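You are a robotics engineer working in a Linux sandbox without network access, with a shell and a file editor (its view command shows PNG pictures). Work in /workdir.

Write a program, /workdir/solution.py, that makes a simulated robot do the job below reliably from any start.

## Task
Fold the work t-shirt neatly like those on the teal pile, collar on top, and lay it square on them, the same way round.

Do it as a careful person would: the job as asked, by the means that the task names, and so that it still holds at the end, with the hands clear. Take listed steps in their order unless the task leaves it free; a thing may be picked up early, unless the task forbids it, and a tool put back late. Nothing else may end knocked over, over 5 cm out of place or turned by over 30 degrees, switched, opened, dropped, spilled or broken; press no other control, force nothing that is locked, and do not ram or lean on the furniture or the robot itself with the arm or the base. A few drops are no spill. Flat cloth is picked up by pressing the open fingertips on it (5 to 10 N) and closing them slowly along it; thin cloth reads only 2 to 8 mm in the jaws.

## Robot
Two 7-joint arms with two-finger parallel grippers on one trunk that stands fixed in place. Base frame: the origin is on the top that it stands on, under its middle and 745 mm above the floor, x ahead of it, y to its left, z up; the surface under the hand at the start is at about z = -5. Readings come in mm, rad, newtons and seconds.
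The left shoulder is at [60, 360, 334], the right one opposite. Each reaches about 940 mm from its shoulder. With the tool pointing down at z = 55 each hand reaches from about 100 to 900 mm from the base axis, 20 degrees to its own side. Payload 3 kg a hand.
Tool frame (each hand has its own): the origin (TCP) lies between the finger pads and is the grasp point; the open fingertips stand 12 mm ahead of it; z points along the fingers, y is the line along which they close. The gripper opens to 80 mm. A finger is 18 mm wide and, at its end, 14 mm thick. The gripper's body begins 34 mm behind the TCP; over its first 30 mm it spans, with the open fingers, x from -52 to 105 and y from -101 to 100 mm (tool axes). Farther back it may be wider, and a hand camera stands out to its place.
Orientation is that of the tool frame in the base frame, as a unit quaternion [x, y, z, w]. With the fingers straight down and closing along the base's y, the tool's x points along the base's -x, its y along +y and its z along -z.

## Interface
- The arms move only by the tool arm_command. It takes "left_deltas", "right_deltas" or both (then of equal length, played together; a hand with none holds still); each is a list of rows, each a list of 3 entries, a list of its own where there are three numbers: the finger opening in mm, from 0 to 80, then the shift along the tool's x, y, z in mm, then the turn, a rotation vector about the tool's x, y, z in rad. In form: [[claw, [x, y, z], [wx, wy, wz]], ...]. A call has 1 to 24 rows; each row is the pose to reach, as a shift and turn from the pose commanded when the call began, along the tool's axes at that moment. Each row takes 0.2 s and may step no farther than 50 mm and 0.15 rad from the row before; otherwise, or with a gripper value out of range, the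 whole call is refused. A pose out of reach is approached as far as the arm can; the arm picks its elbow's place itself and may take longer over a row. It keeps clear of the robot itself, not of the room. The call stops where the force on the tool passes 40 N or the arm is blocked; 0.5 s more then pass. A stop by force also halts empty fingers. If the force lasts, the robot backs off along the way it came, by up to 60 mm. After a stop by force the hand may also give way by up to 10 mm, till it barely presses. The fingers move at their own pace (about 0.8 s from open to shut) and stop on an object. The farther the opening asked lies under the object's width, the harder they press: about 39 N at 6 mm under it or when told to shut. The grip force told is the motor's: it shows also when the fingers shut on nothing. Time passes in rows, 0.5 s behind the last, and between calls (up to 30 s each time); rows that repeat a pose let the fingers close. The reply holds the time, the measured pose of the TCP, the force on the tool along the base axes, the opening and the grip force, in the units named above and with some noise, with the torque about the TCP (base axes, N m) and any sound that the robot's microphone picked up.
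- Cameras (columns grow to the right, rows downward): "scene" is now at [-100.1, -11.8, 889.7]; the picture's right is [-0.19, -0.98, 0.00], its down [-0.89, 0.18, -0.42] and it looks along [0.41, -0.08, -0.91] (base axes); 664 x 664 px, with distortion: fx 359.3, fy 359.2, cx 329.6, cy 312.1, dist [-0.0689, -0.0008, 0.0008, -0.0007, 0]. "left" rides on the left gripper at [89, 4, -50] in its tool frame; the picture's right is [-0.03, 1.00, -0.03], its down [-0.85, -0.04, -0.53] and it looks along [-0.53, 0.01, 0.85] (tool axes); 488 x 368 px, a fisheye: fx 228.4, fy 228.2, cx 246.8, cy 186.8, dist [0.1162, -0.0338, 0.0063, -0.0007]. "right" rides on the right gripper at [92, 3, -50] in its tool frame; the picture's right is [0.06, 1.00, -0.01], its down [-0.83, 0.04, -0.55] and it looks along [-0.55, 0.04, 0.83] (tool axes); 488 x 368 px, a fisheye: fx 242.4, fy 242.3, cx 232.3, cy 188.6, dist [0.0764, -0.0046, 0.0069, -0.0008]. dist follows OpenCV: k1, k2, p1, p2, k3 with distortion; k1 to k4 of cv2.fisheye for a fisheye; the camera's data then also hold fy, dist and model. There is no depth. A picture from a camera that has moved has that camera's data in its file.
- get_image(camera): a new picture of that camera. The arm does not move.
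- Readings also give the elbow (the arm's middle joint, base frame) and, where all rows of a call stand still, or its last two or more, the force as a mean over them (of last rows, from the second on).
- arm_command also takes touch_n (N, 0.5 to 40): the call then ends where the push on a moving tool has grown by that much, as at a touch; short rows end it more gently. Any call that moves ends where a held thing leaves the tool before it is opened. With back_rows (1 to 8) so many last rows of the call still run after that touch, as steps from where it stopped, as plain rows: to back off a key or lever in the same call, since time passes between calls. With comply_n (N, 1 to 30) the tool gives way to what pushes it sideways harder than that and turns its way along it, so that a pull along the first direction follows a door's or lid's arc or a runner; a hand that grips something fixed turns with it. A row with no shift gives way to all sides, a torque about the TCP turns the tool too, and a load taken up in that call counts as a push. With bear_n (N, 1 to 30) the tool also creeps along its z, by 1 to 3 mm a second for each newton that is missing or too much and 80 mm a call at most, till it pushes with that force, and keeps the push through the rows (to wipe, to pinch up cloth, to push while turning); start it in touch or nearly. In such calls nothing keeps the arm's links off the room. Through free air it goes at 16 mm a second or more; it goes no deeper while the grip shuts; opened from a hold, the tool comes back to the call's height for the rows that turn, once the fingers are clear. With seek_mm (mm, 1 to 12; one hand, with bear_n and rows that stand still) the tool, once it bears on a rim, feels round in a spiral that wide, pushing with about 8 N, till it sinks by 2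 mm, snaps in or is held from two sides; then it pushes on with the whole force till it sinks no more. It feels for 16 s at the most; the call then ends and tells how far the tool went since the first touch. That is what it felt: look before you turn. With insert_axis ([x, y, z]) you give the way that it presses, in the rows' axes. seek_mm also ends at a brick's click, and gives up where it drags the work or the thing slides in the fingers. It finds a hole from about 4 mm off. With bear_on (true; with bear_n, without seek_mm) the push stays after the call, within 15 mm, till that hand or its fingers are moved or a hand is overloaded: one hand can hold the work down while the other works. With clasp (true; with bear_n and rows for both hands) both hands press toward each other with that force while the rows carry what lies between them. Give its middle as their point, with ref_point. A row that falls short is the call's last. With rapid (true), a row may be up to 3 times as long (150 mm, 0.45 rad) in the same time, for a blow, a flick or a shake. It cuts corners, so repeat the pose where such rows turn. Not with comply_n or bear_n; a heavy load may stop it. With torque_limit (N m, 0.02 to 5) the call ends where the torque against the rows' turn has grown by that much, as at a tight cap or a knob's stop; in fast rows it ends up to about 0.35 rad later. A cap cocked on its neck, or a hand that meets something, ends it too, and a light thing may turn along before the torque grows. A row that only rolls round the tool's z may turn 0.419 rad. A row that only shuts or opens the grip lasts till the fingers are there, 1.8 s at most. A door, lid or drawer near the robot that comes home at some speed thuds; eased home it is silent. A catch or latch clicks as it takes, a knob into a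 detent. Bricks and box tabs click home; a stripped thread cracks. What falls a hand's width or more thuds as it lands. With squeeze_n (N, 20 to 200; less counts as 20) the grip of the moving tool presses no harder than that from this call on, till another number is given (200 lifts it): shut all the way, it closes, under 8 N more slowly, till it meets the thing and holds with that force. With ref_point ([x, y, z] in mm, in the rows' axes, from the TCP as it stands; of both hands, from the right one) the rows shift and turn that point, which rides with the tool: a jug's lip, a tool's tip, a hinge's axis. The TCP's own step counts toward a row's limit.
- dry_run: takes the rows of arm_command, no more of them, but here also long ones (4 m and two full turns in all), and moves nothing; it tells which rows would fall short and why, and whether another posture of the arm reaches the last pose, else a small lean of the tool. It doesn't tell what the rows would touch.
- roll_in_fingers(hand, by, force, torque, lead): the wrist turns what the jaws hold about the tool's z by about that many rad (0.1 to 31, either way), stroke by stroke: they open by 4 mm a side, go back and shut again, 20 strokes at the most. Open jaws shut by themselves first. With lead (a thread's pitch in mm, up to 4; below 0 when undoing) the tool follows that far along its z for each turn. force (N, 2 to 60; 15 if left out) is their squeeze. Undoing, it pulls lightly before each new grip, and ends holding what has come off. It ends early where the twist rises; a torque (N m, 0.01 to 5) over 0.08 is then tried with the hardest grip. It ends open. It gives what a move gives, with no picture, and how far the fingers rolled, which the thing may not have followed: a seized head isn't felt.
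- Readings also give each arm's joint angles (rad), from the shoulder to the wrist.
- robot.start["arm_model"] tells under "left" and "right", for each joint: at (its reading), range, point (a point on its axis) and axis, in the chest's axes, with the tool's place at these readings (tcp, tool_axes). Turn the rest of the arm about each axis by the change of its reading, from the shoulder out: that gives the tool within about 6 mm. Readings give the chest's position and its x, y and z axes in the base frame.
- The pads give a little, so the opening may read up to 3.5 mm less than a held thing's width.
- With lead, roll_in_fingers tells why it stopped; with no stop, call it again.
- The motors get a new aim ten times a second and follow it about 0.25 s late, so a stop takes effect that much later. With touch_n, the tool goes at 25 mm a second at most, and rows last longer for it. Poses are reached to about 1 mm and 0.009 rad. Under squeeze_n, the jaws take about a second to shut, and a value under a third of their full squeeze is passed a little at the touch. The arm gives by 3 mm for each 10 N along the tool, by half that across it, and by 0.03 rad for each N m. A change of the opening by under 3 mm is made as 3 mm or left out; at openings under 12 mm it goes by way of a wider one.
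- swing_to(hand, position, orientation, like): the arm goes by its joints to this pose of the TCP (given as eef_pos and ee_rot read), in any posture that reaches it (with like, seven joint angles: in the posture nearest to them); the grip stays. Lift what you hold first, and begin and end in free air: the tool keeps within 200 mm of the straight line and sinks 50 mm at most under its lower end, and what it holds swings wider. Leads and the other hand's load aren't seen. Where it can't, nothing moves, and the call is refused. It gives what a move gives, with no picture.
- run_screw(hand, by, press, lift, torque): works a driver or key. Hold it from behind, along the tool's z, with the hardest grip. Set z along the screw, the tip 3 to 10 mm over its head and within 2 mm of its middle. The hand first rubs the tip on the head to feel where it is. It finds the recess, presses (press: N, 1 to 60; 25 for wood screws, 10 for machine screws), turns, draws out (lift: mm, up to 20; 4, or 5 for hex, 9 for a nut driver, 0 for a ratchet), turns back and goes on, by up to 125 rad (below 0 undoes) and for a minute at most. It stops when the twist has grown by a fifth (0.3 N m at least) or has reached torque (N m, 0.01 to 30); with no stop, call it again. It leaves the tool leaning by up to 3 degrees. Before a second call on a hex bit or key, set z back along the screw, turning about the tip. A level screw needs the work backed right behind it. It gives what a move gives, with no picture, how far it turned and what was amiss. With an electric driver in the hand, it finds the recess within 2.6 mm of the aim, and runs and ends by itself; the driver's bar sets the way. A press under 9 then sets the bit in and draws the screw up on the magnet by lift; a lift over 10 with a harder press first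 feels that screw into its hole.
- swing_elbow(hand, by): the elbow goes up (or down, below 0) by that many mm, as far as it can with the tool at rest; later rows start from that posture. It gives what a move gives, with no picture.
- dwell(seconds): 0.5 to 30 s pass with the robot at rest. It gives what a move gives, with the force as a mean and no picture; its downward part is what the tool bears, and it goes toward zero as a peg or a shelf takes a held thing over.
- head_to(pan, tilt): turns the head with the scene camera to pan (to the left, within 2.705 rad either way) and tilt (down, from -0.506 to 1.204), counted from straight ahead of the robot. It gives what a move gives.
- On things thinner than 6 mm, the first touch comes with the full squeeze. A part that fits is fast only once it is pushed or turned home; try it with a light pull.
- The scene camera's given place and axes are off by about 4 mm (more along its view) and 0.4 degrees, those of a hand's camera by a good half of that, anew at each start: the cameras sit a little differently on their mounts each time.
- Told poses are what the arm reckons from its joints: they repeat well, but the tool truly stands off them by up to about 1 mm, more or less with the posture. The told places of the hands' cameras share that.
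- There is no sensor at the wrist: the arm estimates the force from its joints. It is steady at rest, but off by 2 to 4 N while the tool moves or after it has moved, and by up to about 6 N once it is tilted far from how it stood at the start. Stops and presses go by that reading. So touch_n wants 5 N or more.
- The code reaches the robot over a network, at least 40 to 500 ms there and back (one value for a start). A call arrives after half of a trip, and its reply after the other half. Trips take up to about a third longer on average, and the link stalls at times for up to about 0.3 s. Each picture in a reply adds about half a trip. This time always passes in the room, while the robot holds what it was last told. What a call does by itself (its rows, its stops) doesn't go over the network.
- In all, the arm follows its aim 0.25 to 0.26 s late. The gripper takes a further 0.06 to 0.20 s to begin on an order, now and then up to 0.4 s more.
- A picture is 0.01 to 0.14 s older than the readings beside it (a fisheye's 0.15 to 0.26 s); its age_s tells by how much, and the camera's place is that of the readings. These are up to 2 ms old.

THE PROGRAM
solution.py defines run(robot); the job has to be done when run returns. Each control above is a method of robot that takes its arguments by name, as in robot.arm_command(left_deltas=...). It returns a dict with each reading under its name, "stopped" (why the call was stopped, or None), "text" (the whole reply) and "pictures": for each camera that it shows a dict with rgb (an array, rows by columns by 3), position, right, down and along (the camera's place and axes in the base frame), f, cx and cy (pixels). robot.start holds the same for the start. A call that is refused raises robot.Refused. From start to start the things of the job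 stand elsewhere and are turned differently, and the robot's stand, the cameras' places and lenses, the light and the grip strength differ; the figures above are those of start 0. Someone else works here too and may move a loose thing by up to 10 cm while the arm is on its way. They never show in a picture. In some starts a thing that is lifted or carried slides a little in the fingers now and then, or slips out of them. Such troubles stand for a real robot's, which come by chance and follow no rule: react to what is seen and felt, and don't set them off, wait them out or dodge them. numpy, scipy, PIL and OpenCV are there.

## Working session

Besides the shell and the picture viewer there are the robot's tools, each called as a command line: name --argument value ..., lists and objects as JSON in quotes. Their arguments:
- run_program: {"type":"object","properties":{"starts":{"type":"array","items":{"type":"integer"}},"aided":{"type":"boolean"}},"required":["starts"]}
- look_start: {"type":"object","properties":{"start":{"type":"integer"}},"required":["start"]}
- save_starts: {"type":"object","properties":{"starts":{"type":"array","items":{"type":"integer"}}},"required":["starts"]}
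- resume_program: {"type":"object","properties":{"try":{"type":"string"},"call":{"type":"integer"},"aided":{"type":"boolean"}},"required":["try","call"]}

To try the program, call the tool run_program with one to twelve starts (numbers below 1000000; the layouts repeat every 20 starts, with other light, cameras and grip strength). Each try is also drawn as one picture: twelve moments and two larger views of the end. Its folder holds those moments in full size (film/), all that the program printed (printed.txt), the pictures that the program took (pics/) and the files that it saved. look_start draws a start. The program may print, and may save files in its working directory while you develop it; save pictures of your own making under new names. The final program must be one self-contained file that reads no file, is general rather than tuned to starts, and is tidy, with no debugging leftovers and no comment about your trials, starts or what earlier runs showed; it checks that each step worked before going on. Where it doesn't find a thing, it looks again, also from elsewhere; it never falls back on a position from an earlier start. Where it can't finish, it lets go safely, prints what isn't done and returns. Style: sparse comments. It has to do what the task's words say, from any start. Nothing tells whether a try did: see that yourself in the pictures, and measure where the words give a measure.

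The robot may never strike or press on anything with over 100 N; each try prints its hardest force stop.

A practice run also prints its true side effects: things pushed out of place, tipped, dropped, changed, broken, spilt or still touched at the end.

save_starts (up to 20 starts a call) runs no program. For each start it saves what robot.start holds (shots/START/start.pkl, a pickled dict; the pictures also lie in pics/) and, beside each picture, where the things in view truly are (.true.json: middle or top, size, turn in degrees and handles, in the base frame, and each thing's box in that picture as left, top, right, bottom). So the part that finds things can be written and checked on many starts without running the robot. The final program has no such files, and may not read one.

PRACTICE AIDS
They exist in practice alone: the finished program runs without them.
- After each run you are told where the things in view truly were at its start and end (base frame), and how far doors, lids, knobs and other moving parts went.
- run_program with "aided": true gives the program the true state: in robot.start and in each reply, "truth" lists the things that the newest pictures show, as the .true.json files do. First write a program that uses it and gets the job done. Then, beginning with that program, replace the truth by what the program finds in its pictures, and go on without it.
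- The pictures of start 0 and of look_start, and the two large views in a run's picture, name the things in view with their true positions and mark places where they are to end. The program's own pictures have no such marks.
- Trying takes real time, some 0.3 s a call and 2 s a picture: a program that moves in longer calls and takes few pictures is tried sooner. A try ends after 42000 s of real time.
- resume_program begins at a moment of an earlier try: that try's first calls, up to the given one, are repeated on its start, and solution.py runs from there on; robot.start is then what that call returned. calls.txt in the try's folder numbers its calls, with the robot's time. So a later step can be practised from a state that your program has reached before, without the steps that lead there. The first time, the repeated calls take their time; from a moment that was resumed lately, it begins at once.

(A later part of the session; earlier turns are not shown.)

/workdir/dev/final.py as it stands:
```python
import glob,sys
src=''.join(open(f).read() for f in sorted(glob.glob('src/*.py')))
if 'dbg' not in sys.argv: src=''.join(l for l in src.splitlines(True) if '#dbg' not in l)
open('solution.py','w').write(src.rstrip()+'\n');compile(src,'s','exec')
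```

View /workdir/pics/t.png

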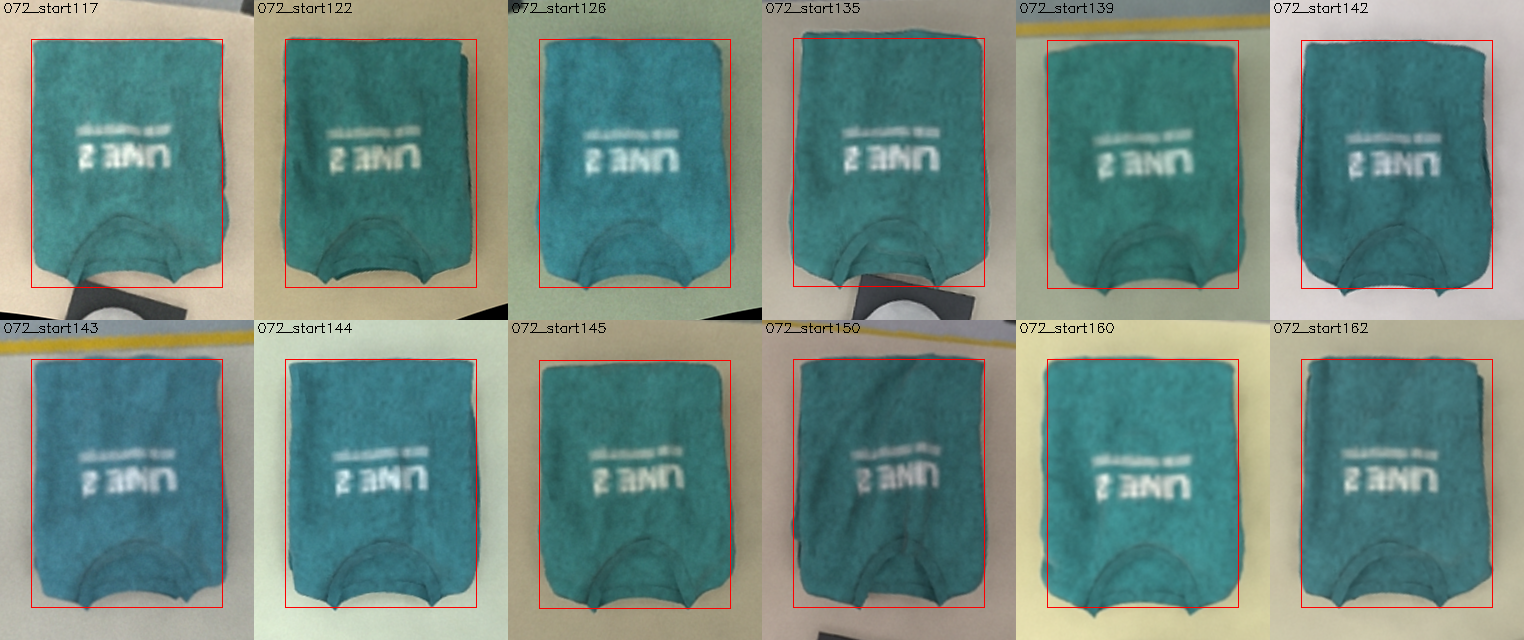

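```bash
cd /workdir && python dev/final.py && cp solution.py dev/sol_073.py && cp -r src dev/src073 && diff dev/sol_063.py solution.py; grep -n "print\|open(\|dbg\|truth" solution.py; awk 'length>120' solution.py | wc -l; ls runs | tail -2
```

```text
668c668
<             path = [(-240, 515, 0, 0), (-240, 510, 0, 0), (-235, 500, 0, 0), (-75, 375, 0, 0),
---
>             path = [(-240, 515, 0, 0), (-240, 510, 0, 0), (-235, 500, 0, 0), (-75, 375 - 1.5 * droop, 0, 0),
675c675
<         tracks = track(self.span, -1, self.pile.width - 28, 0), track(0, 1, self.pile.width - 24, 15)
---
>         tracks = track(self.span, -1, self.pile.width - 27, 0), track(0, 1, self.pile.width - 15, 15)
699c699
<         self.span = width - 2 * 60  # far enough in to hold the folded-in sides as well
---
>         self.span = max(width - 2 * 60, 142)  # far enough in to hold the folded-in sides as well
725c725
<         z = self.level + 21  # the fingertips stay just off the table
---
>         z = self.level + 19  # the fingertips stay just off the table
798c798,802
<         arms.carry(*self.laying_path()[:2], step=35)
---
>         try:
>             arms.carry(*self.laying_path()[:2], step=35)
>         except Failed:  # the wrists may have come too close together
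>             self.apart = {hand: lean + 4 for hand, lean in self.apart.items()}
>             arms.carry(self.laying_path()[1])
837,840c841,846
<         def find(view):
<             patch = view.patch_at(pile.middle)
<             neck = np.mean(find_neck(patch, pile.frame.origin, 130), 0)
<             return *pile.frame.of(patch.outline).T, pile.frame.of(neck)[1]
---
>         def outline(view):
>             return pile.frame.of(view.patch_at(pile.middle).outline).T
> 
>         def with_neck(view):
>             points = find_neck(view.patch_at(pile.middle), pile.frame.origin, 130)
>             return *outline(view), pile.frame.of(points)[:, 1].mean()
842,843c848,849
<         s, t, neck = self.look(self.over(pile.middle), self.pile_top, find)
<         for allowed, depth, opening in ((14, 17, 45), (17, 25, 28), (18, 31, 28)):
---
>         for allowed, depth, opening in ((14, 17, 45), (17, 25, 4), (18, 31, 4)):
>             s, t = self.look(self.over(pile.middle), self.pile_top, outline)
844a851,852
>             if not bulges:
>                 break
847,848c855
<             if bulges:
<                 s, t, neck = self.look(self.over(pile.middle), self.pile_top, find)
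---
>         s, t, neck = self.look(self.over(pile.middle), self.pile_top, with_neck)
886:            print(f"Not done: {what}: {trouble}")
0
072_start160
072_start162
```

run_program --starts '[200,201,202,203,204,205,206,207,208,209]'

```text
start 200: the program ran to its end; ended at 163 s after 79 calls; force stops 0; side effects: none; picture: runs/073_start200/film.png
truly, at the start (base frame, mm): work t-shirt middle [350.0, -5.0, 6.0], its own corners (two of the hem, then the upper outer ends) [[630.0, -169.0, -3.0], [593.0, 292.0, 9.0], [189.0, 290.0, 9.0], [269.0, -375.0, 2.0]], the middle of its top edge [124.0, -59.0, -3.0], 72% lying open; folded work t-shirt middle [416.0, 540.0, 25.0], turned 96.0 degrees; folded work t-shirt middle [411.0, 540.0, 4.0], turned 93.0 degrees
truly, at the end (base frame, mm): work t-shirt middle [449.0, 542.0, 48.0], its own corners (two of the hem, then the upper outer ends) [[313.0, 438.0, 44.0], [297.0, 583.0, 39.0], [381.0, 523.0, 44.0], [358.0, 561.0, 60.0]], the middle of its top edge [275.0, 532.0, 36.0], 28% lying open; folded work t-shirt middle [419.0, 534.0, 25.0], turned 96.0 degrees; folded work t-shirt middle [415.0, 532.0, 4.0], turned 94.0 degrees

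start 201: the program ran to its end; ended at 195 s after 85 calls; force stops 0; side effects: none; picture: runs/073_start201/film.png
truly, at the start (base frame, mm): work t-shirt middle [378.0, -30.0, 5.0], its own corners (two of the hem, then the upper outer ends) [[668.0, -173.0, -3.0], [599.0, 284.0, 8.0], [196.0, 253.0, 9.0], [323.0, -405.0, 2.0]], the middle of its top edge [156.0, -100.0, -3.0], 72% lying open; folded work t-shirt middle [402.0, 516.0, 25.0], turned 96.0 degrees; folded work t-shirt middle [398.0, 516.0, 4.0], turned 93.0 degrees
truly, at the end (base frame, mm): work t-shirt middle [422.0, 526.0, 48.0], its own corners (two of the hem, then the upper outer ends) [[280.0, 454.0, 39.0], [272.0, 565.0, 39.0], [364.0, 508.0, 39.0], [338.0, 565.0, 54.0]], the middle of its top edge [244.0, 510.0, 36.0], 28% lying open; folded work t-shirt middle [408.0, 514.0, 25.0], turned 97.0 degrees; folded work t-shirt middle [403.0, 512.0, 4.0], turned 94.0 degrees

start 202: the program ran to its end; ended at 182 s after 79 calls; force stops 0; side effects: none; picture: runs/073_start202/film.png
truly, at the start (base frame, mm): work t-shirt middle [386.0, -30.0, 4.0], its own corners (two of the hem, then the upper outer ends) [[627.0, -246.0, -4.0], [683.0, 213.0, 7.0], [287.0, 292.0, 8.0], [232.0, -376.0, 1.0]], the middle of its top edge [153.0, -37.0, -4.0], 72% lying open
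truly, at the end (base frame, mm): work t-shirt middle [502.0, 481.0, 46.0], its own corners (two of the hem, then the upper outer ends) [[339.0, 454.0, 38.0], [382.0, 585.0, 39.0], [426.0, 501.0, 39.0], [426.0, 537.0, 51.0]], the middle of its top edge [330.0, 527.0, 35.0], 28% lying open; folded work t-shirt middle [478.0, 480.0, 23.0], turned 73.0 degrees; folded work t-shirt middle [477.0, 493.0, 3.0], turned 70.0 degrees

start 203: the program ran to its end; ended at 190 s after 86 calls; force stops 0; side effects: none; picture: runs/073_start203/film.png
truly, at the start (base frame, mm): work t-shirt middle [409.0, -31.0, 4.0], its own corners (two of the hem, then the upper outer ends) [[659.0, -236.0, -4.0], [696.0, 225.0, 7.0], [297.0, 287.0, 8.0], [270.0, -382.0, 1.0]], the middle of its top edge [177.0, -48.0, -4.0], 72% lying open; folded work t-shirt middle [537.0, 483.0, 24.0], turned 85.0 degrees; folded work t-shirt middle [532.0, 491.0, 3.0], turned 83.0 degrees
truly, at the end (base frame, mm): work t-shirt middle [555.0, 482.0, 47.0], its own corners (two of the hem, then the upper outer ends) [[411.0, 418.0, 45.0], [437.0, 533.0, 38.0], [493.0, 491.0, 52.0], [459.0, 510.0, 45.0]], the middle of its top edge [368.0, 508.0, 35.0], 29% lying open; folded work t-shirt middle [540.0, 480.0, 24.0], turned 86.0 degrees; folded work t-shirt middle [536.0, 486.0, 3.0], turned 84.0 degrees

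start 204: the program ran to its end; ended at 197 s after 94 calls; force stops 0; side effects: none; picture: runs/073_start204/film.png
truly, at the start (base frame, mm): work t-shirt middle [389.0, -60.0, 1.0], its own corners (two of the hem, then the upper outer ends) [[634.0, -272.0, -8.0], [683.0, 188.0, 4.0], [286.0, 260.0, 4.0], [241.0, -408.0, -2.0]], the middle of its top edge [156.0, -71.0, -8.0], 72% lying open; folded work t-shirt middle [458.0, 510.0, 20.0], turned 86.0 degrees; folded work t-shirt middle [454.0, 513.0, 0.0], turned 84.0 degrees
truly, at the end (base frame, mm): work t-shirt middle [477.0, 510.0, 44.0], its own corners (two of the hem, then the upper outer ends) [[338.0, 440.0, 39.0], [356.0, 563.0, 36.0], [409.0, 510.0, 45.0], [389.0, 531.0, 54.0]], the middle of its top edge [291.0, 520.0, 32.0], 30% lying open; folded work t-shirt middle [457.0, 506.0, 20.0], turned 87.0 degrees; folded work t-shirt middle [452.0, 509.0, 0.0], turned 84.0 degrees

start 205: the program ran to its end; ended at 184 s after 86 calls; force stops 0; side effects: none; picture: runs/073_start205/film.png
truly, at the start (base frame, mm): work t-shirt middle [425.0, -44.0, 9.0], its own corners (two of the hem, then the upper outer ends) [[667.0, -260.0, 1.0], [722.0, 200.0, 12.0], [326.0, 277.0, 13.0], [272.0, -390.0, 5.0]], the middle of its top edge [192.0, -52.0, 1.0], 72% lying open; folded work t-shirt middle [520.0, 510.0, 28.0], turned 90.0 degrees; folded work t-shirt middle [515.0, 509.0, 8.0], turned 88.0 degrees
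truly, at the end (base frame, mm): work t-shirt middle [539.0, 503.0, 53.0], its own corners (two of the hem, then the upper outer ends) [[432.0, 435.0, 42.0], [420.0, 578.0, 48.0], [487.0, 523.0, 54.0], [441.0, 523.0, 62.0]], the middle of its top edge [347.0, 499.0, 40.0], 29% lying open; folded work t-shirt middle [518.0, 503.0, 28.0], turned 90.0 degrees; folded work t-shirt middle [513.0, 502.0, 8.0], turned 88.0 degrees

start 206: the program ran to its end; ended at 159 s after 80 calls; force stops 0; side effects: none; picture: runs/073_start206/film.png
truly, at the start (base frame, mm): work t-shirt middle [380.0, -57.0, 8.0], its own corners (two of the hem, then the upper outer ends) [[639.0, -251.0, -1.0], [656.0, 211.0, 11.0], [254.0, 255.0, 11.0], [256.0, -414.0, 4.0]], the middle of its top edge [149.0, -84.0, -1.0], 72% lying open; folded work t-shirt middle [545.0, 485.0, 27.0], turned 73.0 degrees; folded work t-shirt middle [544.0, 499.0, 6.0], turned 70.0 degrees
truly, at the end (base frame, mm): work t-shirt middle [562.0, 477.0, 52.0], its own corners (two of the hem, then the upper outer ends) [[395.0, 415.0, 41.0], [446.0, 562.0, 43.0], [510.0, 491.0, 55.0], [496.0, 524.0, 64.0]], the middle of its top edge [393.0, 536.0, 38.0], 28% lying open; folded work t-shirt middle [544.0, 479.0, 27.0], turned 73.0 degrees; folded work t-shirt middle [543.0, 492.0, 6.0], turned 71.0 degrees

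start 207: the program ran to its end; ended at 157 s after 80 calls; force stops 0; side effects: none; picture: runs/073_start207/film.png
truly, at the start (base frame, mm): work t-shirt middle [378.0, -65.0, 6.0], its own corners (two of the hem, then the upper outer ends) [[650.0, -241.0, -3.0], [635.0, 221.0, 9.0], [232.0, 238.0, 10.0], [279.0, -430.0, 2.0]], the middle of its top edge [149.0, -107.0, -3.0], 72% lying open
truly, at the end (base frame, mm): work t-shirt middle [431.0, 503.0, 47.0], its own corners (two of the hem, then the upper outer ends) [[311.0, 422.0, 40.0], [315.0, 540.0, 38.0], [344.0, 502.0, 41.0], [336.0, 473.0, 44.0]], the middle of its top edge [242.0, 475.0, 37.0], 30% lying open; folded work t-shirt middle [420.0, 499.0, 25.0], turned 99.0 degrees; folded work t-shirt middle [415.0, 502.0, 5.0], turned 96.0 degrees

start 208: the program ran to its end; ended at 168 s after 80 calls; force stops 0; side effects: none; picture: runs/073_start208/film.png
truly, at the start (base frame, mm): work t-shirt middle [375.0, -32.0, 2.0], its own corners (two of the hem, then the upper outer ends) [[650.0, -204.0, -6.0], [628.0, 258.0, 5.0], [224.0, 269.0, 6.0], [282.0, -398.0, -1.0]], the middle of its top edge [147.0, -78.0, -6.0], 72% lying open; folded work t-shirt middle [552.0, 496.0, 21.0], turned 85.0 degrees; folded work t-shirt middle [546.0, 503.0, 1.0], turned 82.0 degrees
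truly, at the end (base frame, mm): work t-shirt middle [575.0, 499.0, 45.0], its own corners (two of the hem, then the upper outer ends) [[426.0, 470.0, 42.0], [441.0, 571.0, 37.0], [505.0, 498.0, 44.0], [496.0, 536.0, 48.0]], the middle of its top edge [397.0, 507.0, 33.0], 28% lying open; folded work t-shirt middle [554.0, 492.0, 21.0], turned 85.0 degrees; folded work t-shirt middle [548.0, 498.0, 1.0], turned 82.0 degrees

start 209: the program ran to its end; ended at 197 s after 92 calls; force stops 0; side effects: none; picture: runs/073_start209/film.png
truly, at the start (base frame, mm): work t-shirt middle [368.0, 1.0, 7.0], its own corners (two of the hem, then the upper outer ends) [[651.0, -155.0, -2.0], [603.0, 305.0, 10.0], [199.0, 292.0, 10.0], [295.0, -370.0, 3.0]], the middle of its top edge [143.0, -58.0, -2.0], 72% lying open; folded work t-shirt middle [385.0, 535.0, 26.0], turned 88.0 degrees; folded work t-shirt middle [380.0, 549.0, 6.0], turned 86.0 degrees
truly, at the end (base frame, mm): work t-shirt middle [402.0, 534.0, 50.0], its own corners (two of the hem, then the upper outer ends) [[259.0, 462.0, 43.0], [296.0, 586.0, 41.0], [350.0, 545.0, 50.0], [301.0, 547.0, 59.0]], the middle of its top edge [215.0, 539.0, 38.0], 29% lying open; folded work t-shirt middle [396.0, 529.0, 26.0], turned 87.0 degrees; folded work t-shirt middle [392.0, 544.0, 6.0], turned 83.0 degrees
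```

```bash
cd /workdir && cmp solution.py dev/sol_073.py && python dev/ev2.py 5 073
```

```text
start200 pile 349 272 at [420. 536.] size 366 277 beyond box [-15, 15, 2, 0] stick 9 neck -6 turn -0.3
start201 pile 347 270 at [406. 516.] size 359 271 beyond box [-7, -2, 3, -9] stick 6 neck 12 turn -0.1
start202 pile 350 272 at [478. 482.] size 359 271 beyond box [-10, 3, 3, 1] stick 11 neck -1 turn 0.7
start203 pile 349 271 at [543. 484.] size 369 275 beyond box [5, 0, 0, 0] stick 7 neck 10 turn -0.1
start204 pile 347 269 at [455. 509.] size 368 283 beyond box [-5, 4, 7, 2] stick 6 neck 4 turn -0.2
start205 pile 351 273 at [522. 505.] size 374 282 beyond box [2, 4, 0, 4] stick 5 neck -9 turn -0.6
start206 pile 349 271 at [544. 477.] size 361 277 beyond box [-5, -2, 1, 1] stick 6 neck 10 turn -0.0
start207 pile 347 270 at [422. 500.] size 373 271 beyond box [6, -1, -1, 4] stick 9 neck -1 turn 0.5
start208 pile 349 271 at [551. 495.] size 357 272 beyond box [-8, 1, 2, 1] stick 9 neck -4 turn 1.6
start209 pile 346 269 at [381. 529.] size 361 273 beyond box [-3, 6, 3, 0] stick 9 neck 8 turn 0.1
```

View /workdir/pics/t.png

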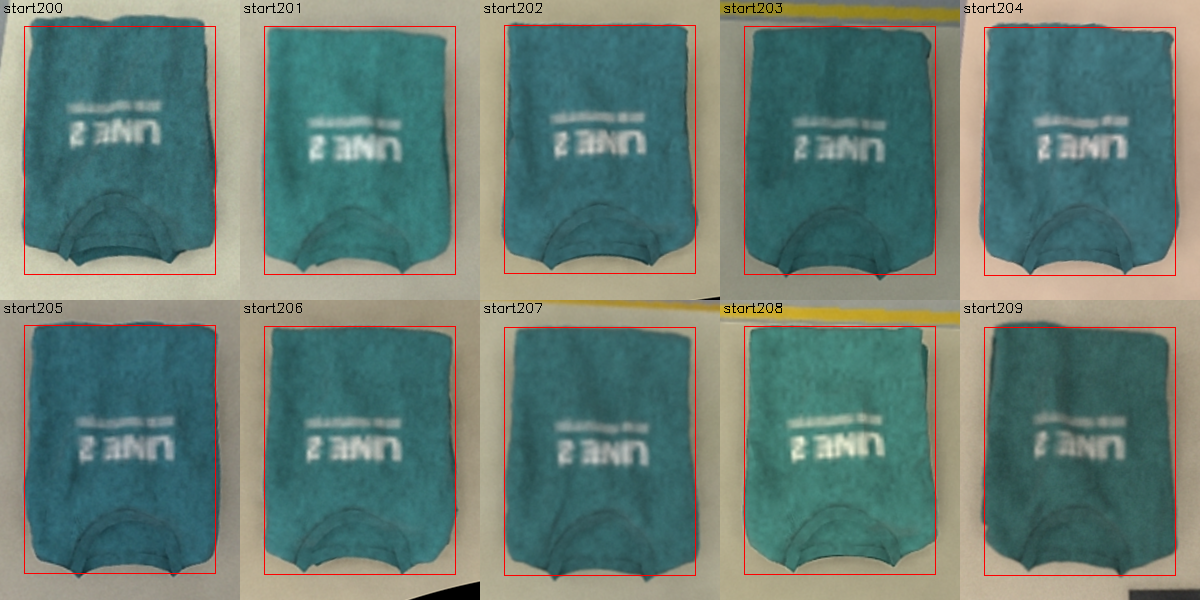

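```bash
cd /workdir && cat dev/ev2.py && ls && wc solution.py
```

```text
"""ev2.py cols run : the stack in the last left picture; frame = the pile as seen bare just before, carried over by the check picture"""
import sys,glob,os;sys.path[:0]=['dev']
import vis
exec(''.join(open(f).read() for f in sorted(glob.glob('src/*.py'))))
ims=[];res=float(os.environ.get('RES',1.5))
def load(f):
    c=vis.load(f);a,d=(np.array(c[k]) for k in ('along','down'));x=-.54*a-.84*d;z=.84*a-.54*d;c['tool']=Rotation.from_matrix(np.c_[x,np.cross(z,x),z]);return c
for r in sorted(glob.glob(f'runs/{sys.argv[2]}_*'),key=lambda r:int(r.split('start')[1])):
    cs=[load(f) for f in sorted(glob.glob(r+'/pics/*left.png'))[1:]]
    over=[c['position'][1]>250 and c['along'][2]<-.93 and abs(c['along'][1])<.12 for c in cs]
    if len(cs)<9 or not over[-1] or "reach" in open(r+"/printed.txt").read(): print(r,'incomplete');continue
    k=max(i for i,o in enumerate(over) if not o)
    at=lambda c:np.array(c['position'][:2])+[50,0]
    p=View(cs[:2],35).patch_at(at(cs[1]));top=top_height(cs[:2],within(p.points,p.middle,110)[::3])
    P=find_folded(View([cs[k-1]],top).patch_at(at(cs[k-1])),0);F=P.frame;m=P.length/2;z=top+20
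    j=max(i for i in range(k+1,len(cs)) if norm(at(cs[i])-at(cs[k+1]))<12);A=find_folded(View([cs[j]],z).patch_at(P.middle),0);c=cs[-1];p=View([c],z).patch_at(at(c));B=find_folded(p,0)
    F=Frame(B.frame.at(*A.frame.of(F.origin)),F.angle+B.frame.angle-A.frame.angle)
    S,T=np.meshgrid(np.arange(400,-50,-res),np.arange(180,-180,-res),indexing='ij');W=F.origin+S[...,None]*F.axes[0]+T[...,None]*F.axes[1]
    u,v,_=project(c,np.dstack([W,0*S+z]));im=cv2.remap(np.ascontiguousarray(c['rgb'][...,::-1]),u,v,cv2.INTER_CUBIC)
    px=lambda s,t:(int((180-t)/res),int((400-s)/res))
    cv2.rectangle(im,px(m+186,143),px(m-186,-143),(0,0,255),1);cv2.putText(im,r[9:],(3,12),0,.45,(0,0,0));ims.append(im)
    s,t=F.of(p.outline).T
    try: nk=round(F.of(find_neck(p,F.origin,130))[:,1].mean())
    except Failed: nk=None
    bs,bt=B.frame.of(p.outline).T
    print(r[9:],'pile',round(P.length),round(P.width),'at',F.at(m,0).round(),'size',round(B.length),round(B.width),'beyond box',[round(x) for x in (m-186-s.min(),s.max()-m-186,t.max()-143,-143-t.min())],'stick',round(max(abs(bt).max()-B.width/2,bs.max()-B.length)),'neck',nk,'turn',round(B.frame.angle-F.angle,1))
cols=int(sys.argv[1])
while len(ims)%cols: ims.append(ims[0]*0)
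cv2.imwrite('pics/t.png',np.vstack([np.hstack(ims[i:i+cols]) for i in range(0,len(ims),cols)]))
dev
pics
runs
shots
solution.py
src
start0
  896  4964 42548 solution.py
```

run_program --starts '[210,211,212,213,214,215,216,217,218,219]'

```text
start 210: the program ran to its end; ended at 197 s after 89 calls; force stops 0; side effects: none; picture: runs/074_start210/film.png
truly, at the start (base frame, mm): work t-shirt middle [402.0, -90.0, 4.0], its own corners (two of the hem, then the upper outer ends) [[706.0, -203.0, -5.0], [591.0, 245.0, 7.0], [194.0, 175.0, 7.0], [384.0, -468.0, 0.0]], the middle of its top edge [188.0, -181.0, -5.0], 72% lying open; folded work t-shirt middle [399.0, 467.0, 23.0], turned 104.0 degrees; folded work t-shirt middle [394.0, 466.0, 3.0], turned 101.0 degrees
truly, at the end (base frame, mm): work t-shirt middle [416.0, 466.0, 44.0], its own corners (two of the hem, then the upper outer ends) [[309.0, 344.0, 38.0], [280.0, 484.0, 37.0], [324.0, 452.0, 37.0], [312.0, 436.0, 46.0]], the middle of its top edge [230.0, 425.0, 34.0], 29% lying open; folded work t-shirt middle [401.0, 459.0, 23.0], turned 104.0 degrees; folded work t-shirt middle [396.0, 457.0, 3.0], turned 102.0 degrees

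start 211: the program ran to its end; ended at 224 s after 96 calls; force stops 0; side effects: none; picture: runs/074_start211/film.png
truly, at the start (base frame, mm): work t-shirt middle [353.0, 11.0, 7.0], its own corners (two of the hem, then the upper outer ends) [[615.0, -180.0, -1.0], [625.0, 283.0, 10.0], [223.0, 321.0, 11.0], [235.0, -348.0, 4.0]], the middle of its top edge [122.0, -20.0, -1.0], 72% lying open; folded work t-shirt middle [460.0, 531.0, 26.0], turned 85.0 degrees; folded work t-shirt middle [454.0, 540.0, 6.0], turned 83.0 degrees
truly, at the end (base frame, mm): work t-shirt middle [479.0, 525.0, 51.0], its own corners (two of the hem, then the upper outer ends) [[345.0, 454.0, 42.0], [357.0, 576.0, 40.0], [414.0, 535.0, 52.0], [382.0, 530.0, 52.0]], the middle of its top edge [300.0, 559.0, 38.0], 29% lying open; folded work t-shirt middle [463.0, 524.0, 26.0], turned 86.0 degrees; folded work t-shirt middle [458.0, 531.0, 6.0], turned 83.0 degrees

start 212: the program ran to its end; ended at 178 s after 85 calls; force stops 0; side effects: none; picture: runs/074_start212/film.png
truly, at the start (base frame, mm): work t-shirt middle [378.0, 4.0, 1.0], its own corners (two of the hem, then the upper outer ends) [[642.0, -183.0, -7.0], [647.0, 279.0, 4.0], [244.0, 313.0, 5.0], [264.0, -356.0, -2.0]], the middle of its top edge [148.0, -29.0, -7.0], 72% lying open; folded work t-shirt middle [525.0, 533.0, 21.0], turned 79.0 degrees; folded work t-shirt middle [522.0, 548.0, 0.0], turned 77.0 degrees
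truly, at the end (base frame, mm): work t-shirt middle [548.0, 530.0, 48.0], its own corners (two of the hem, then the upper outer ends) [[408.0, 475.0, 37.0], [443.0, 621.0, 35.0], [475.0, 539.0, 41.0], [467.0, 574.0, 61.0]], the middle of its top edge [366.0, 548.0, 32.0], 29% lying open; folded work t-shirt middle [528.0, 529.0, 21.0], turned 81.0 degrees; folded work t-shirt middle [525.0, 542.0, 0.0], turned 78.0 degrees

start 213: the program ran to its end; ended at 167 s after 79 calls; force stops 0; side effects: none; picture: runs/074_start213/film.png
truly, at the start (base frame, mm): work t-shirt middle [354.0, -3.0, 3.0], its own corners (two of the hem, then the upper outer ends) [[642.0, -150.0, -5.0], [580.0, 308.0, 6.0], [176.0, 283.0, 6.0], [293.0, -376.0, 0.0]], the middle of its top edge [130.0, -69.0, -5.0], 72% lying open; folded work t-shirt middle [371.0, 537.0, 22.0], turned 92.0 degrees; folded work t-shirt middle [365.0, 547.0, 2.0], turned 89.0 degrees
truly, at the end (base frame, mm): work t-shirt middle [386.0, 540.0, 45.0], its own corners (two of the hem, then the upper outer ends) [[234.0, 463.0, 40.0], [240.0, 578.0, 36.0], [309.0, 521.0, 40.0], [288.0, 562.0, 57.0]], the middle of its top edge [211.0, 536.0, 34.0], 28% lying open; folded work t-shirt middle [374.0, 535.0, 22.0], turned 93.0 degrees; folded work t-shirt middle [368.0, 543.0, 2.0], turned 90.0 degrees

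start 214: the program ran to its end; ended at 208 s after 85 calls; force stops 0; side effects: none; picture: runs/074_start214/film.png
truly, at the start (base frame, mm): work t-shirt middle [399.0, 30.0, 10.0], its own corners (two of the hem, then the upper outer ends) [[683.0, -124.0, 2.0], [632.0, 335.0, 13.0], [229.0, 320.0, 14.0], [329.0, -342.0, 7.0]], the middle of its top edge [174.0, -31.0, 2.0], 72% lying open; folded work t-shirt middle [354.0, 577.0, 29.0], turned 101.0 degrees
truly, at the end (base frame, mm): work t-shirt middle [385.0, 579.0, 53.0], its own corners (two of the hem, then the upper outer ends) [[269.0, 462.0, 50.0], [231.0, 613.0, 47.0], [314.0, 563.0, 54.0], [293.0, 588.0, 62.0]], the middle of its top edge [206.0, 546.0, 41.0], 27% lying open; folded work t-shirt middle [359.0, 573.0, 29.0], turned 102.0 degrees; folded work t-shirt middle [354.0, 575.0, 9.0], turned 100.0 degrees

start 215: the program ran to its end; ended at 175 s after 86 calls; force stops 0; side effects: none; picture: runs/074_start215/film.png
truly, at the start (base frame, mm): work t-shirt middle [426.0, 2.0, 4.0], its own corners (two of the hem, then the upper outer ends) [[728.0, -116.0, -4.0], [620.0, 334.0, 7.0], [222.0, 269.0, 8.0], [403.0, -376.0, 1.0]], the middle of its top edge [211.0, -86.0, -4.0], 72% lying open
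truly, at the end (base frame, mm): work t-shirt middle [344.0, 535.0, 48.0], its own corners (two of the hem, then the upper outer ends) [[233.0, 442.0, 37.0], [217.0, 571.0, 44.0], [289.0, 541.0, 39.0], [248.0, 553.0, 50.0]], the middle of its top edge [154.0, 506.0, 35.0], 30% lying open; folded work t-shirt middle [323.0, 526.0, 24.0], turned 101.0 degrees; folded work t-shirt middle [315.0, 537.0, 3.0], turned 99.0 degrees

start 216: the program ran to its end; ended at 160 s after 79 calls; force stops 0; side effects: none; picture: runs/074_start216/film.png
truly, at the start (base frame, mm): work t-shirt middle [436.0, -51.0, 3.0], its own corners (two of the hem, then the upper outer ends) [[698.0, -242.0, -6.0], [708.0, 220.0, 6.0], [306.0, 259.0, 6.0], [318.0, -411.0, -1.0]], the middle of its top edge [206.0, -82.0, -6.0], 72% lying open; folded work t-shirt middle [399.0, 540.0, 22.0], turned 87.0 degrees; folded work t-shirt middle [394.0, 548.0, 1.0], turned 85.0 degrees
truly, at the end (base frame, mm): work t-shirt middle [414.0, 549.0, 48.0], its own corners (two of the hem, then the upper outer ends) [[259.0, 475.0, 44.0], [283.0, 579.0, 39.0], [351.0, 547.0, 51.0], [332.0, 578.0, 61.0]], the middle of its top edge [236.0, 564.0, 33.0], 28% lying open; folded work t-shirt middle [400.0, 541.0, 22.0], turned 87.0 degrees; folded work t-shirt middle [394.0, 549.0, 1.0], turned 85.0 degrees

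start 217: the program ran to its end; ended at 180 s after 89 calls; force stops 0; side effects: none; picture: runs/074_start217/film.png
truly, at the start (base frame, mm): work t-shirt middle [352.0, -32.0, 6.0], its own corners (two of the hem, then the upper outer ends) [[658.0, -139.0, -3.0], [534.0, 307.0, 9.0], [137.0, 228.0, 9.0], [343.0, -410.0, 2.0]], the middle of its top edge [140.0, -128.0, -3.0], 72% lying open; folded work t-shirt middle [332.0, 499.0, 25.0], turned 104.0 degrees; folded work t-shirt middle [327.0, 501.0, 4.0], turned 102.0 degrees
truly, at the end (base frame, mm): work t-shirt middle [351.0, 513.0, 48.0], its own corners (two of the hem, then the upper outer ends) [[226.0, 411.0, 47.0], [217.0, 520.0, 43.0], [279.0, 501.0, 39.0], [262.0, 532.0, 49.0]], the middle of its top edge [174.0, 457.0, 36.0], 29% lying open; folded work t-shirt middle [333.0, 500.0, 25.0], turned 105.0 degrees; folded work t-shirt middle [328.0, 501.0, 4.0], turned 102.0 degrees

start 218: the program ran to its end; ended at 250 s after 95 calls; force stops 0; side effects: none; picture: runs/074_start218/film.png
truly, at the start (base frame, mm): work t-shirt middle [379.0, -8.0, 9.0], its own corners (two of the hem, then the upper outer ends) [[671.0, -148.0, 1.0], [596.0, 308.0, 12.0], [194.0, 273.0, 13.0], [328.0, -383.0, 5.0]], the middle of its top edge [157.0, -81.0, 1.0], 72% lying open; folded work t-shirt middle [338.0, 534.0, 28.0], turned 106.0 degrees; folded work t-shirt middle [334.0, 532.0, 8.0], turned 103.0 degrees
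truly, at the end (base frame, mm): work t-shirt middle [368.0, 546.0, 52.0], its own corners (two of the hem, then the upper outer ends) [[259.0, 430.0, 46.0], [212.0, 570.0, 43.0], [293.0, 537.0, 55.0], [289.0, 515.0, 56.0]], the middle of its top edge [195.0, 500.0, 40.0], 28% lying open; folded work t-shirt middle [351.0, 532.0, 28.0], turned 107.0 degrees; folded work t-shirt middle [348.0, 530.0, 8.0], turned 105.0 degrees

start 219: the program ran to its end; ended at 244 s after 90 calls; force stops 0; side effects: none; picture: runs/074_start219/film.png
truly, at the start (base frame, mm): work t-shirt middle [419.0, 41.0, 3.0], its own corners (two of the hem, then the upper outer ends) [[712.0, -97.0, -5.0], [635.0, 359.0, 6.0], [233.0, 321.0, 7.0], [370.0, -334.0, 0.0]], the middle of its top edge [198.0, -33.0, -5.0], 72% lying open; folded work t-shirt middle [407.0, 602.0, 23.0], turned 103.0 degrees; folded work t-shirt middle [402.0, 602.0, 2.0], turned 101.0 degrees
truly, at the end (base frame, mm): work t-shirt middle [424.0, 615.0, 48.0], its own corners (two of the hem, then the upper outer ends) [[311.0, 521.0, 37.0], [282.0, 647.0, 38.0], [375.0, 618.0, 53.0], [321.0, 614.0, 51.0]], the middle of its top edge [241.0, 580.0, 34.0], 29% lying open; folded work t-shirt middle [408.0, 601.0, 23.0], turned 104.0 degrees; folded work t-shirt middle [404.0, 600.0, 2.0], turned 102.0 degrees
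```

```bash
cd /workdir && python dev/ev2.py 5 074; for f in runs/074_*/printed.txt; do echo $f $(wc -c <$f); done; cat runs/074_*/printed.txt | head -20
```

```text
start210 pile 349 272 at [403. 459.] size 373 279 beyond box [5, 0, 2, 7] stick 8 neck 9 turn 1.0
start211 pile 349 271 at [464. 523.] size 366 280 beyond box [-1, 1, 2, 0] stick 4 neck 20 turn -0.1
start212 pile 348 271 at [529. 536.] size 362 276 beyond box [-3, 2, -1, 4] stick 4 neck -16 turn 2.6
start213 pile 348 270 at [369. 539.] size 360 276 beyond box [-5, -3, 0, 3] stick 8 neck 3 turn 1.5
start214 pile 348 272 at [358. 576.] size 355 269 beyond box [-15, 2, -6, 1] stick 6 neck -3 turn 1.0
start215 pile 350 273 at [318. 525.] size 378 283 beyond box [3, 8, 3, 2] stick 4 neck 7 turn 1.1
start216 pile 346 269 at [396. 547.] size 355 271 beyond box [-5, -5, 1, -9] stick 7 neck 14 turn 0.7
start217 pile 348 271 at [333. 506.] size 362 275 beyond box [-3, 0, 4, -2] stick 8 neck -8 turn 1.7
start218 pile 349 272 at [346. 537.] size 357 282 beyond box [-11, 2, 7, 2] stick 7 neck 2 turn -0.2
start219 pile 349 272 at [406. 608.] size 367 283 beyond box [1, 0, 7, 3] stick 7 neck 15 turn 1.6
runs/074_start210/printed.txt 0
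runs/074_start211/printed.txt 0
runs/074_start212/printed.txt 0
runs/074_start213/printed.txt 0
runs/074_start214/printed.txt 0
runs/074_start215/printed.txt 0
runs/074_start216/printed.txt 0
runs/074_start217/printed.txt 0
runs/074_start218/printed.txt 0
runs/074_start219/printed.txt 0
```

View /workdir/pics/t.png

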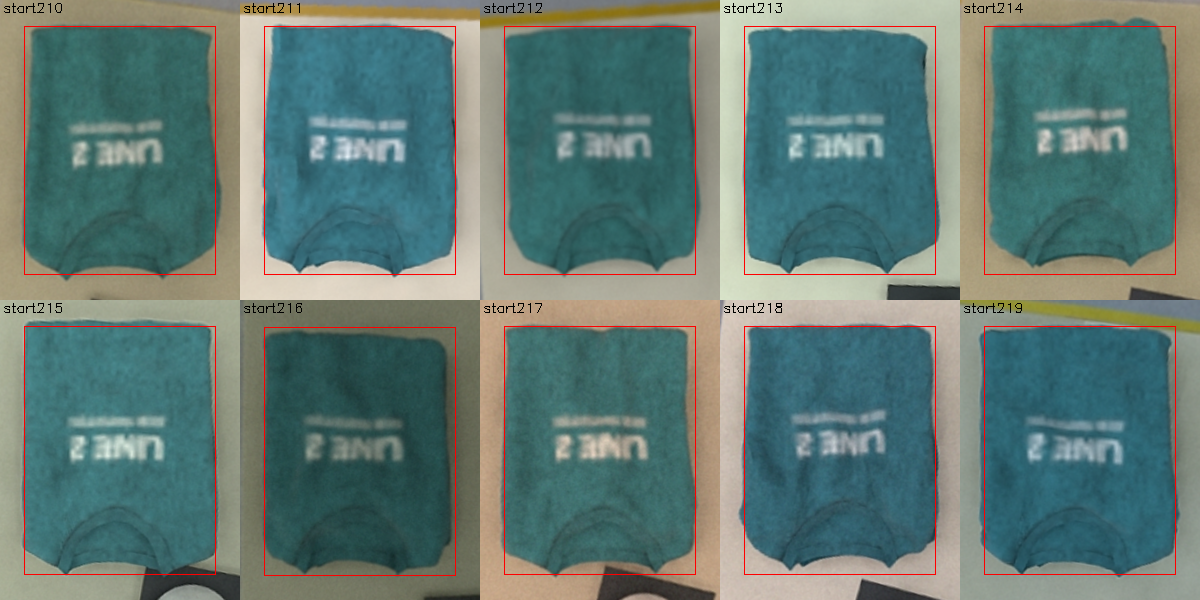

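View /workdir/runs/074_start211/film.png

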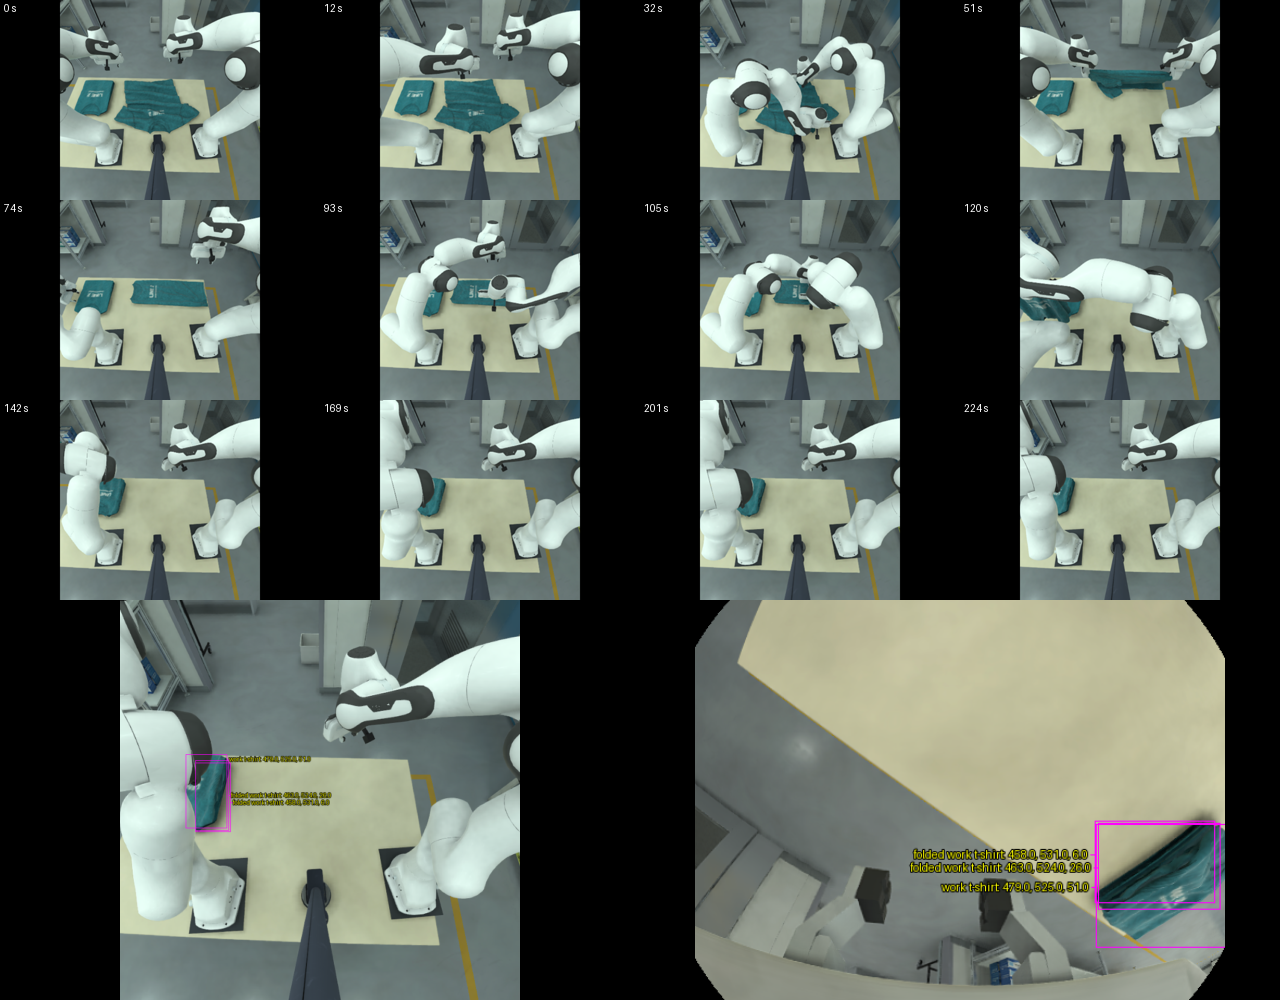

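```bash
cd /workdir && cmp solution.py dev/sol_073.py && echo same && grep -nE "truth|open\(|imwrite|pickle|print\(|^import|^from" solution.py; grep -nE "#|\"\"\"" solution.py | cut -c1-170; tail -60 solution.py
```

```text
same
5:from collections import namedtuple
6:from contextlib import suppress
8:import cv2
9:import numpy as np
10:from scipy import ndimage, optimize
11:from scipy.spatial.transform import Rotation
886:            print(f"Not done: {what}: {trouble}")
1:"""Fold the work t-shirt like those on the pile and lay it on them.
4:"""
17:    """A step that did not work out."""
37:    """Axes on the table: s runs from a shirt's collar to its hem, t to the left of that."""
51:    """Slope and offset of the line that most of the points lie on."""
63:# ---------------------------------------------------------------- seeing
88:    """Pictures laid out on a level plane, with the teal cloth marked."""
102:                seen &= rays @ camera["tool"].apply([1, 0, 1.1]) > 0  # short of the fingers
122:        """The pieces of cloth in view, the largest first."""
144:    """A piece of cloth: its inner points, its outline and the part of that in plain view."""
157:        """Index and bend of each outward corner of the outline."""
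178:    """The along values of those points of an outline whose across value is near at."""
189:    """The two points of the collar: corners of the outline with a hollow between them."""
209:    """The collar and the hem's corners of a shirt that lies open."""
219:    """Places on the shoulder and on the hem, half to the right of the shirt's middle, and the hem's corner."""
233:    """The table's far right corner, as a frame whose s points out over the far edge."""
268:    """A shirt whose sides are folded in. Its frame starts level with the points of the collar."""
290:    """Finds a pile of known size near its last place while its collar end is hidden."""
308:    """The height at which two pictures agree best about the cloth over the points."""
324:# ---------------------------------------------------------------- moving
334:    """A hand's pose: its camera looks toward yaw, and its fingers lean from straight down along lean."""
349:    """The pose that puts a hand's camera at that place, looking more steeply down by tilt."""
356:    """The poses with the least further lean that brings the wrist within the arm's span."""
374:    """Moves the hands and keeps track of what they were last told."""
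410:        """Sends rows of poses. Tells whether a touch ended them."""
432:        """Moves through the keys in even rows; poses_at gives the hands' poses for an array of keys."""
448:        """Moves through stations, each of which holds a pose for the same hands."""
454:        """Like move, but the line between the hands turns instead of cutting the corner."""
471:        """Takes an empty hand to a pose, with its elbow turned away from the other arm by about so many rad."""
488:        """Takes a free hand's reading for its pose: a touch leaves the two a little apart."""
492:        """From 0 near the arm's base, where it is stiff, to 1."""
496:        """Lowers a hand till its fingertips touch. Gives its height there."""
510:        """Pinches up cloth whose top is within margin of the spots. A catch thinner than asked is tried again."""
531:# ---------------------------------------------------------------- the job
539:        self.level = -5.0  # of the table, till the fingers have felt it
540:        self.home = None  # the pile's own place, once it is to be drawn closer
543:        """Applies find to what the hands see from the station, or else from higher up and aside."""
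590:        """Brings the hands over the ends of the right fold line. Tells whether the shirt still lies there."""
602:        for lean in range(0, 40, 6):  # away from the right arm's base
622:        """Lifts the shirt so that its right side falls behind it, turns it along the table and pulls it taut."""
643:        """Where the pile has to lie for the right hand to reach over it, clear of the left arm's base."""
654:        """The far right corner of the strip to be laid: in reach of both hands and clear of the pile."""
663:        """Lays the left side down going away, and the front over it coming back."""
674:        # Narrower than the pile: the folds open a little when the strip hangs.
699:        self.span = max(width - 2 * 60, 142)  # far enough in to hold the folded-in sides as well
702:        """Looks for the pile where it is expected."""
714:        """Pushes the lowest shirt by its side with both fingertips, which also steer it."""
725:        z = self.level + 19  # the fingertips stay just off the table
748:        """The hands side by side on a line across the frame, leaning apart so that their wrists keep clear."""
766:        self.span += 8  # taut, so that the front hangs flat
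778:        """Shows the shirt to the head, and rolls each hand outward by as much as it hangs too narrow under it."""
784:        t = t * 545 / (520 + s.clip(25))  # what shows farther away hangs higher, and so looks wider
789:        for share in (1, 0.75, 0.5, 0.25, 0):  # this brings the wrists closer together
796:        """Sets the hanging ends down at the pile's collar and draws the fold to its far edge."""
800:        except Failed:  # the wrists may have come too close together
813:        """Strokes down what the fingers left standing at the fold."""
824:        """Scoops up what hangs over a side of the pile and nudges it inward."""
865:        """Lowers whatever the hands hold, opens them and lifts them clear."""

    def square_up(self):
        pile = self.pile

        def outline(view):
            return pile.frame.of(view.patch_at(pile.middle).outline).T

        def with_neck(view):
            points = find_neck(view.patch_at(pile.middle), pile.frame.origin, 130)
            return *outline(view), pile.frame.of(points)[:, 1].mean()

        for allowed, depth, opening in ((14, 17, 45), (17, 25, 4), (18, 31, 4)):
            s, t = self.look(self.over(pile.middle), self.pile_top, outline)
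            bulges = [side for side in (1, -1) if (side * t).max() > pile.width / 2 + allowed]
            if not bulges:
                break
            for side in bulges:
                self.tuck_in(side, np.median(s[side * t > (side * t).max() - 4]), depth, opening)
        s, t, neck = self.look(self.over(pile.middle), self.pile_top, with_neck)
        off = max(-s.min(), s.max() - pile.length, np.abs(t).max() - pile.width / 2)
        if off > 30 or abs(neck) > 30:
            raise Failed(f"it lies {off:.0f} mm over the pile's edges, its collar {abs(neck):.0f} mm off the middle")

    def return_pile(self):
        if self.home is not None:
            self.slide_pile(self.home)

    def let_go(self):
        """Lowers whatever the hands hold, opens them and lifts them clear."""
        arms = self.arms
        holding = [hand for hand in HANDS if arms.holds(hand)]
        if holding:
            drop = min(arms.pose[hand][2] for hand in HANDS) - self.pile_top - 70
            with suppress(Failed):
                arms.move(raised(arms.pose, -max(drop, 0)), touch_n=10)
        arms.set_grip(OPEN)
        arms.move({hand: p + [0, 0, np.clip(self.level + 160 - p[2], 0, None), 0, 0, 0]
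                   for hand, p in arms.pose.items()})
        arms.move(PARKED)


def run(robot):
    job = Job(robot)

    def attempt(what, *steps):
        try:
            for step in steps:
                step()
        except (Failed, robot.Refused) as trouble:
            print(f"Not done: {what}: {trouble}")
            with suppress(Failed, robot.Refused):
                job.let_go()
            return False
        return True

    if attempt("folding the shirt and laying it on the pile", job.survey, job.measure_pile, job.pinch_fold_line,
               job.hang_by_fold_line, job.lay_strip, job.check_strip):
        attempt("folding the shirt in half and laying it square on the pile", job.draw_pile, job.hang_by_middle,
                job.open_pleats, job.lay_on_pile, job.smooth_fold, job.square_up)
        attempt("sliding the pile back to its place", job.return_pile)
```

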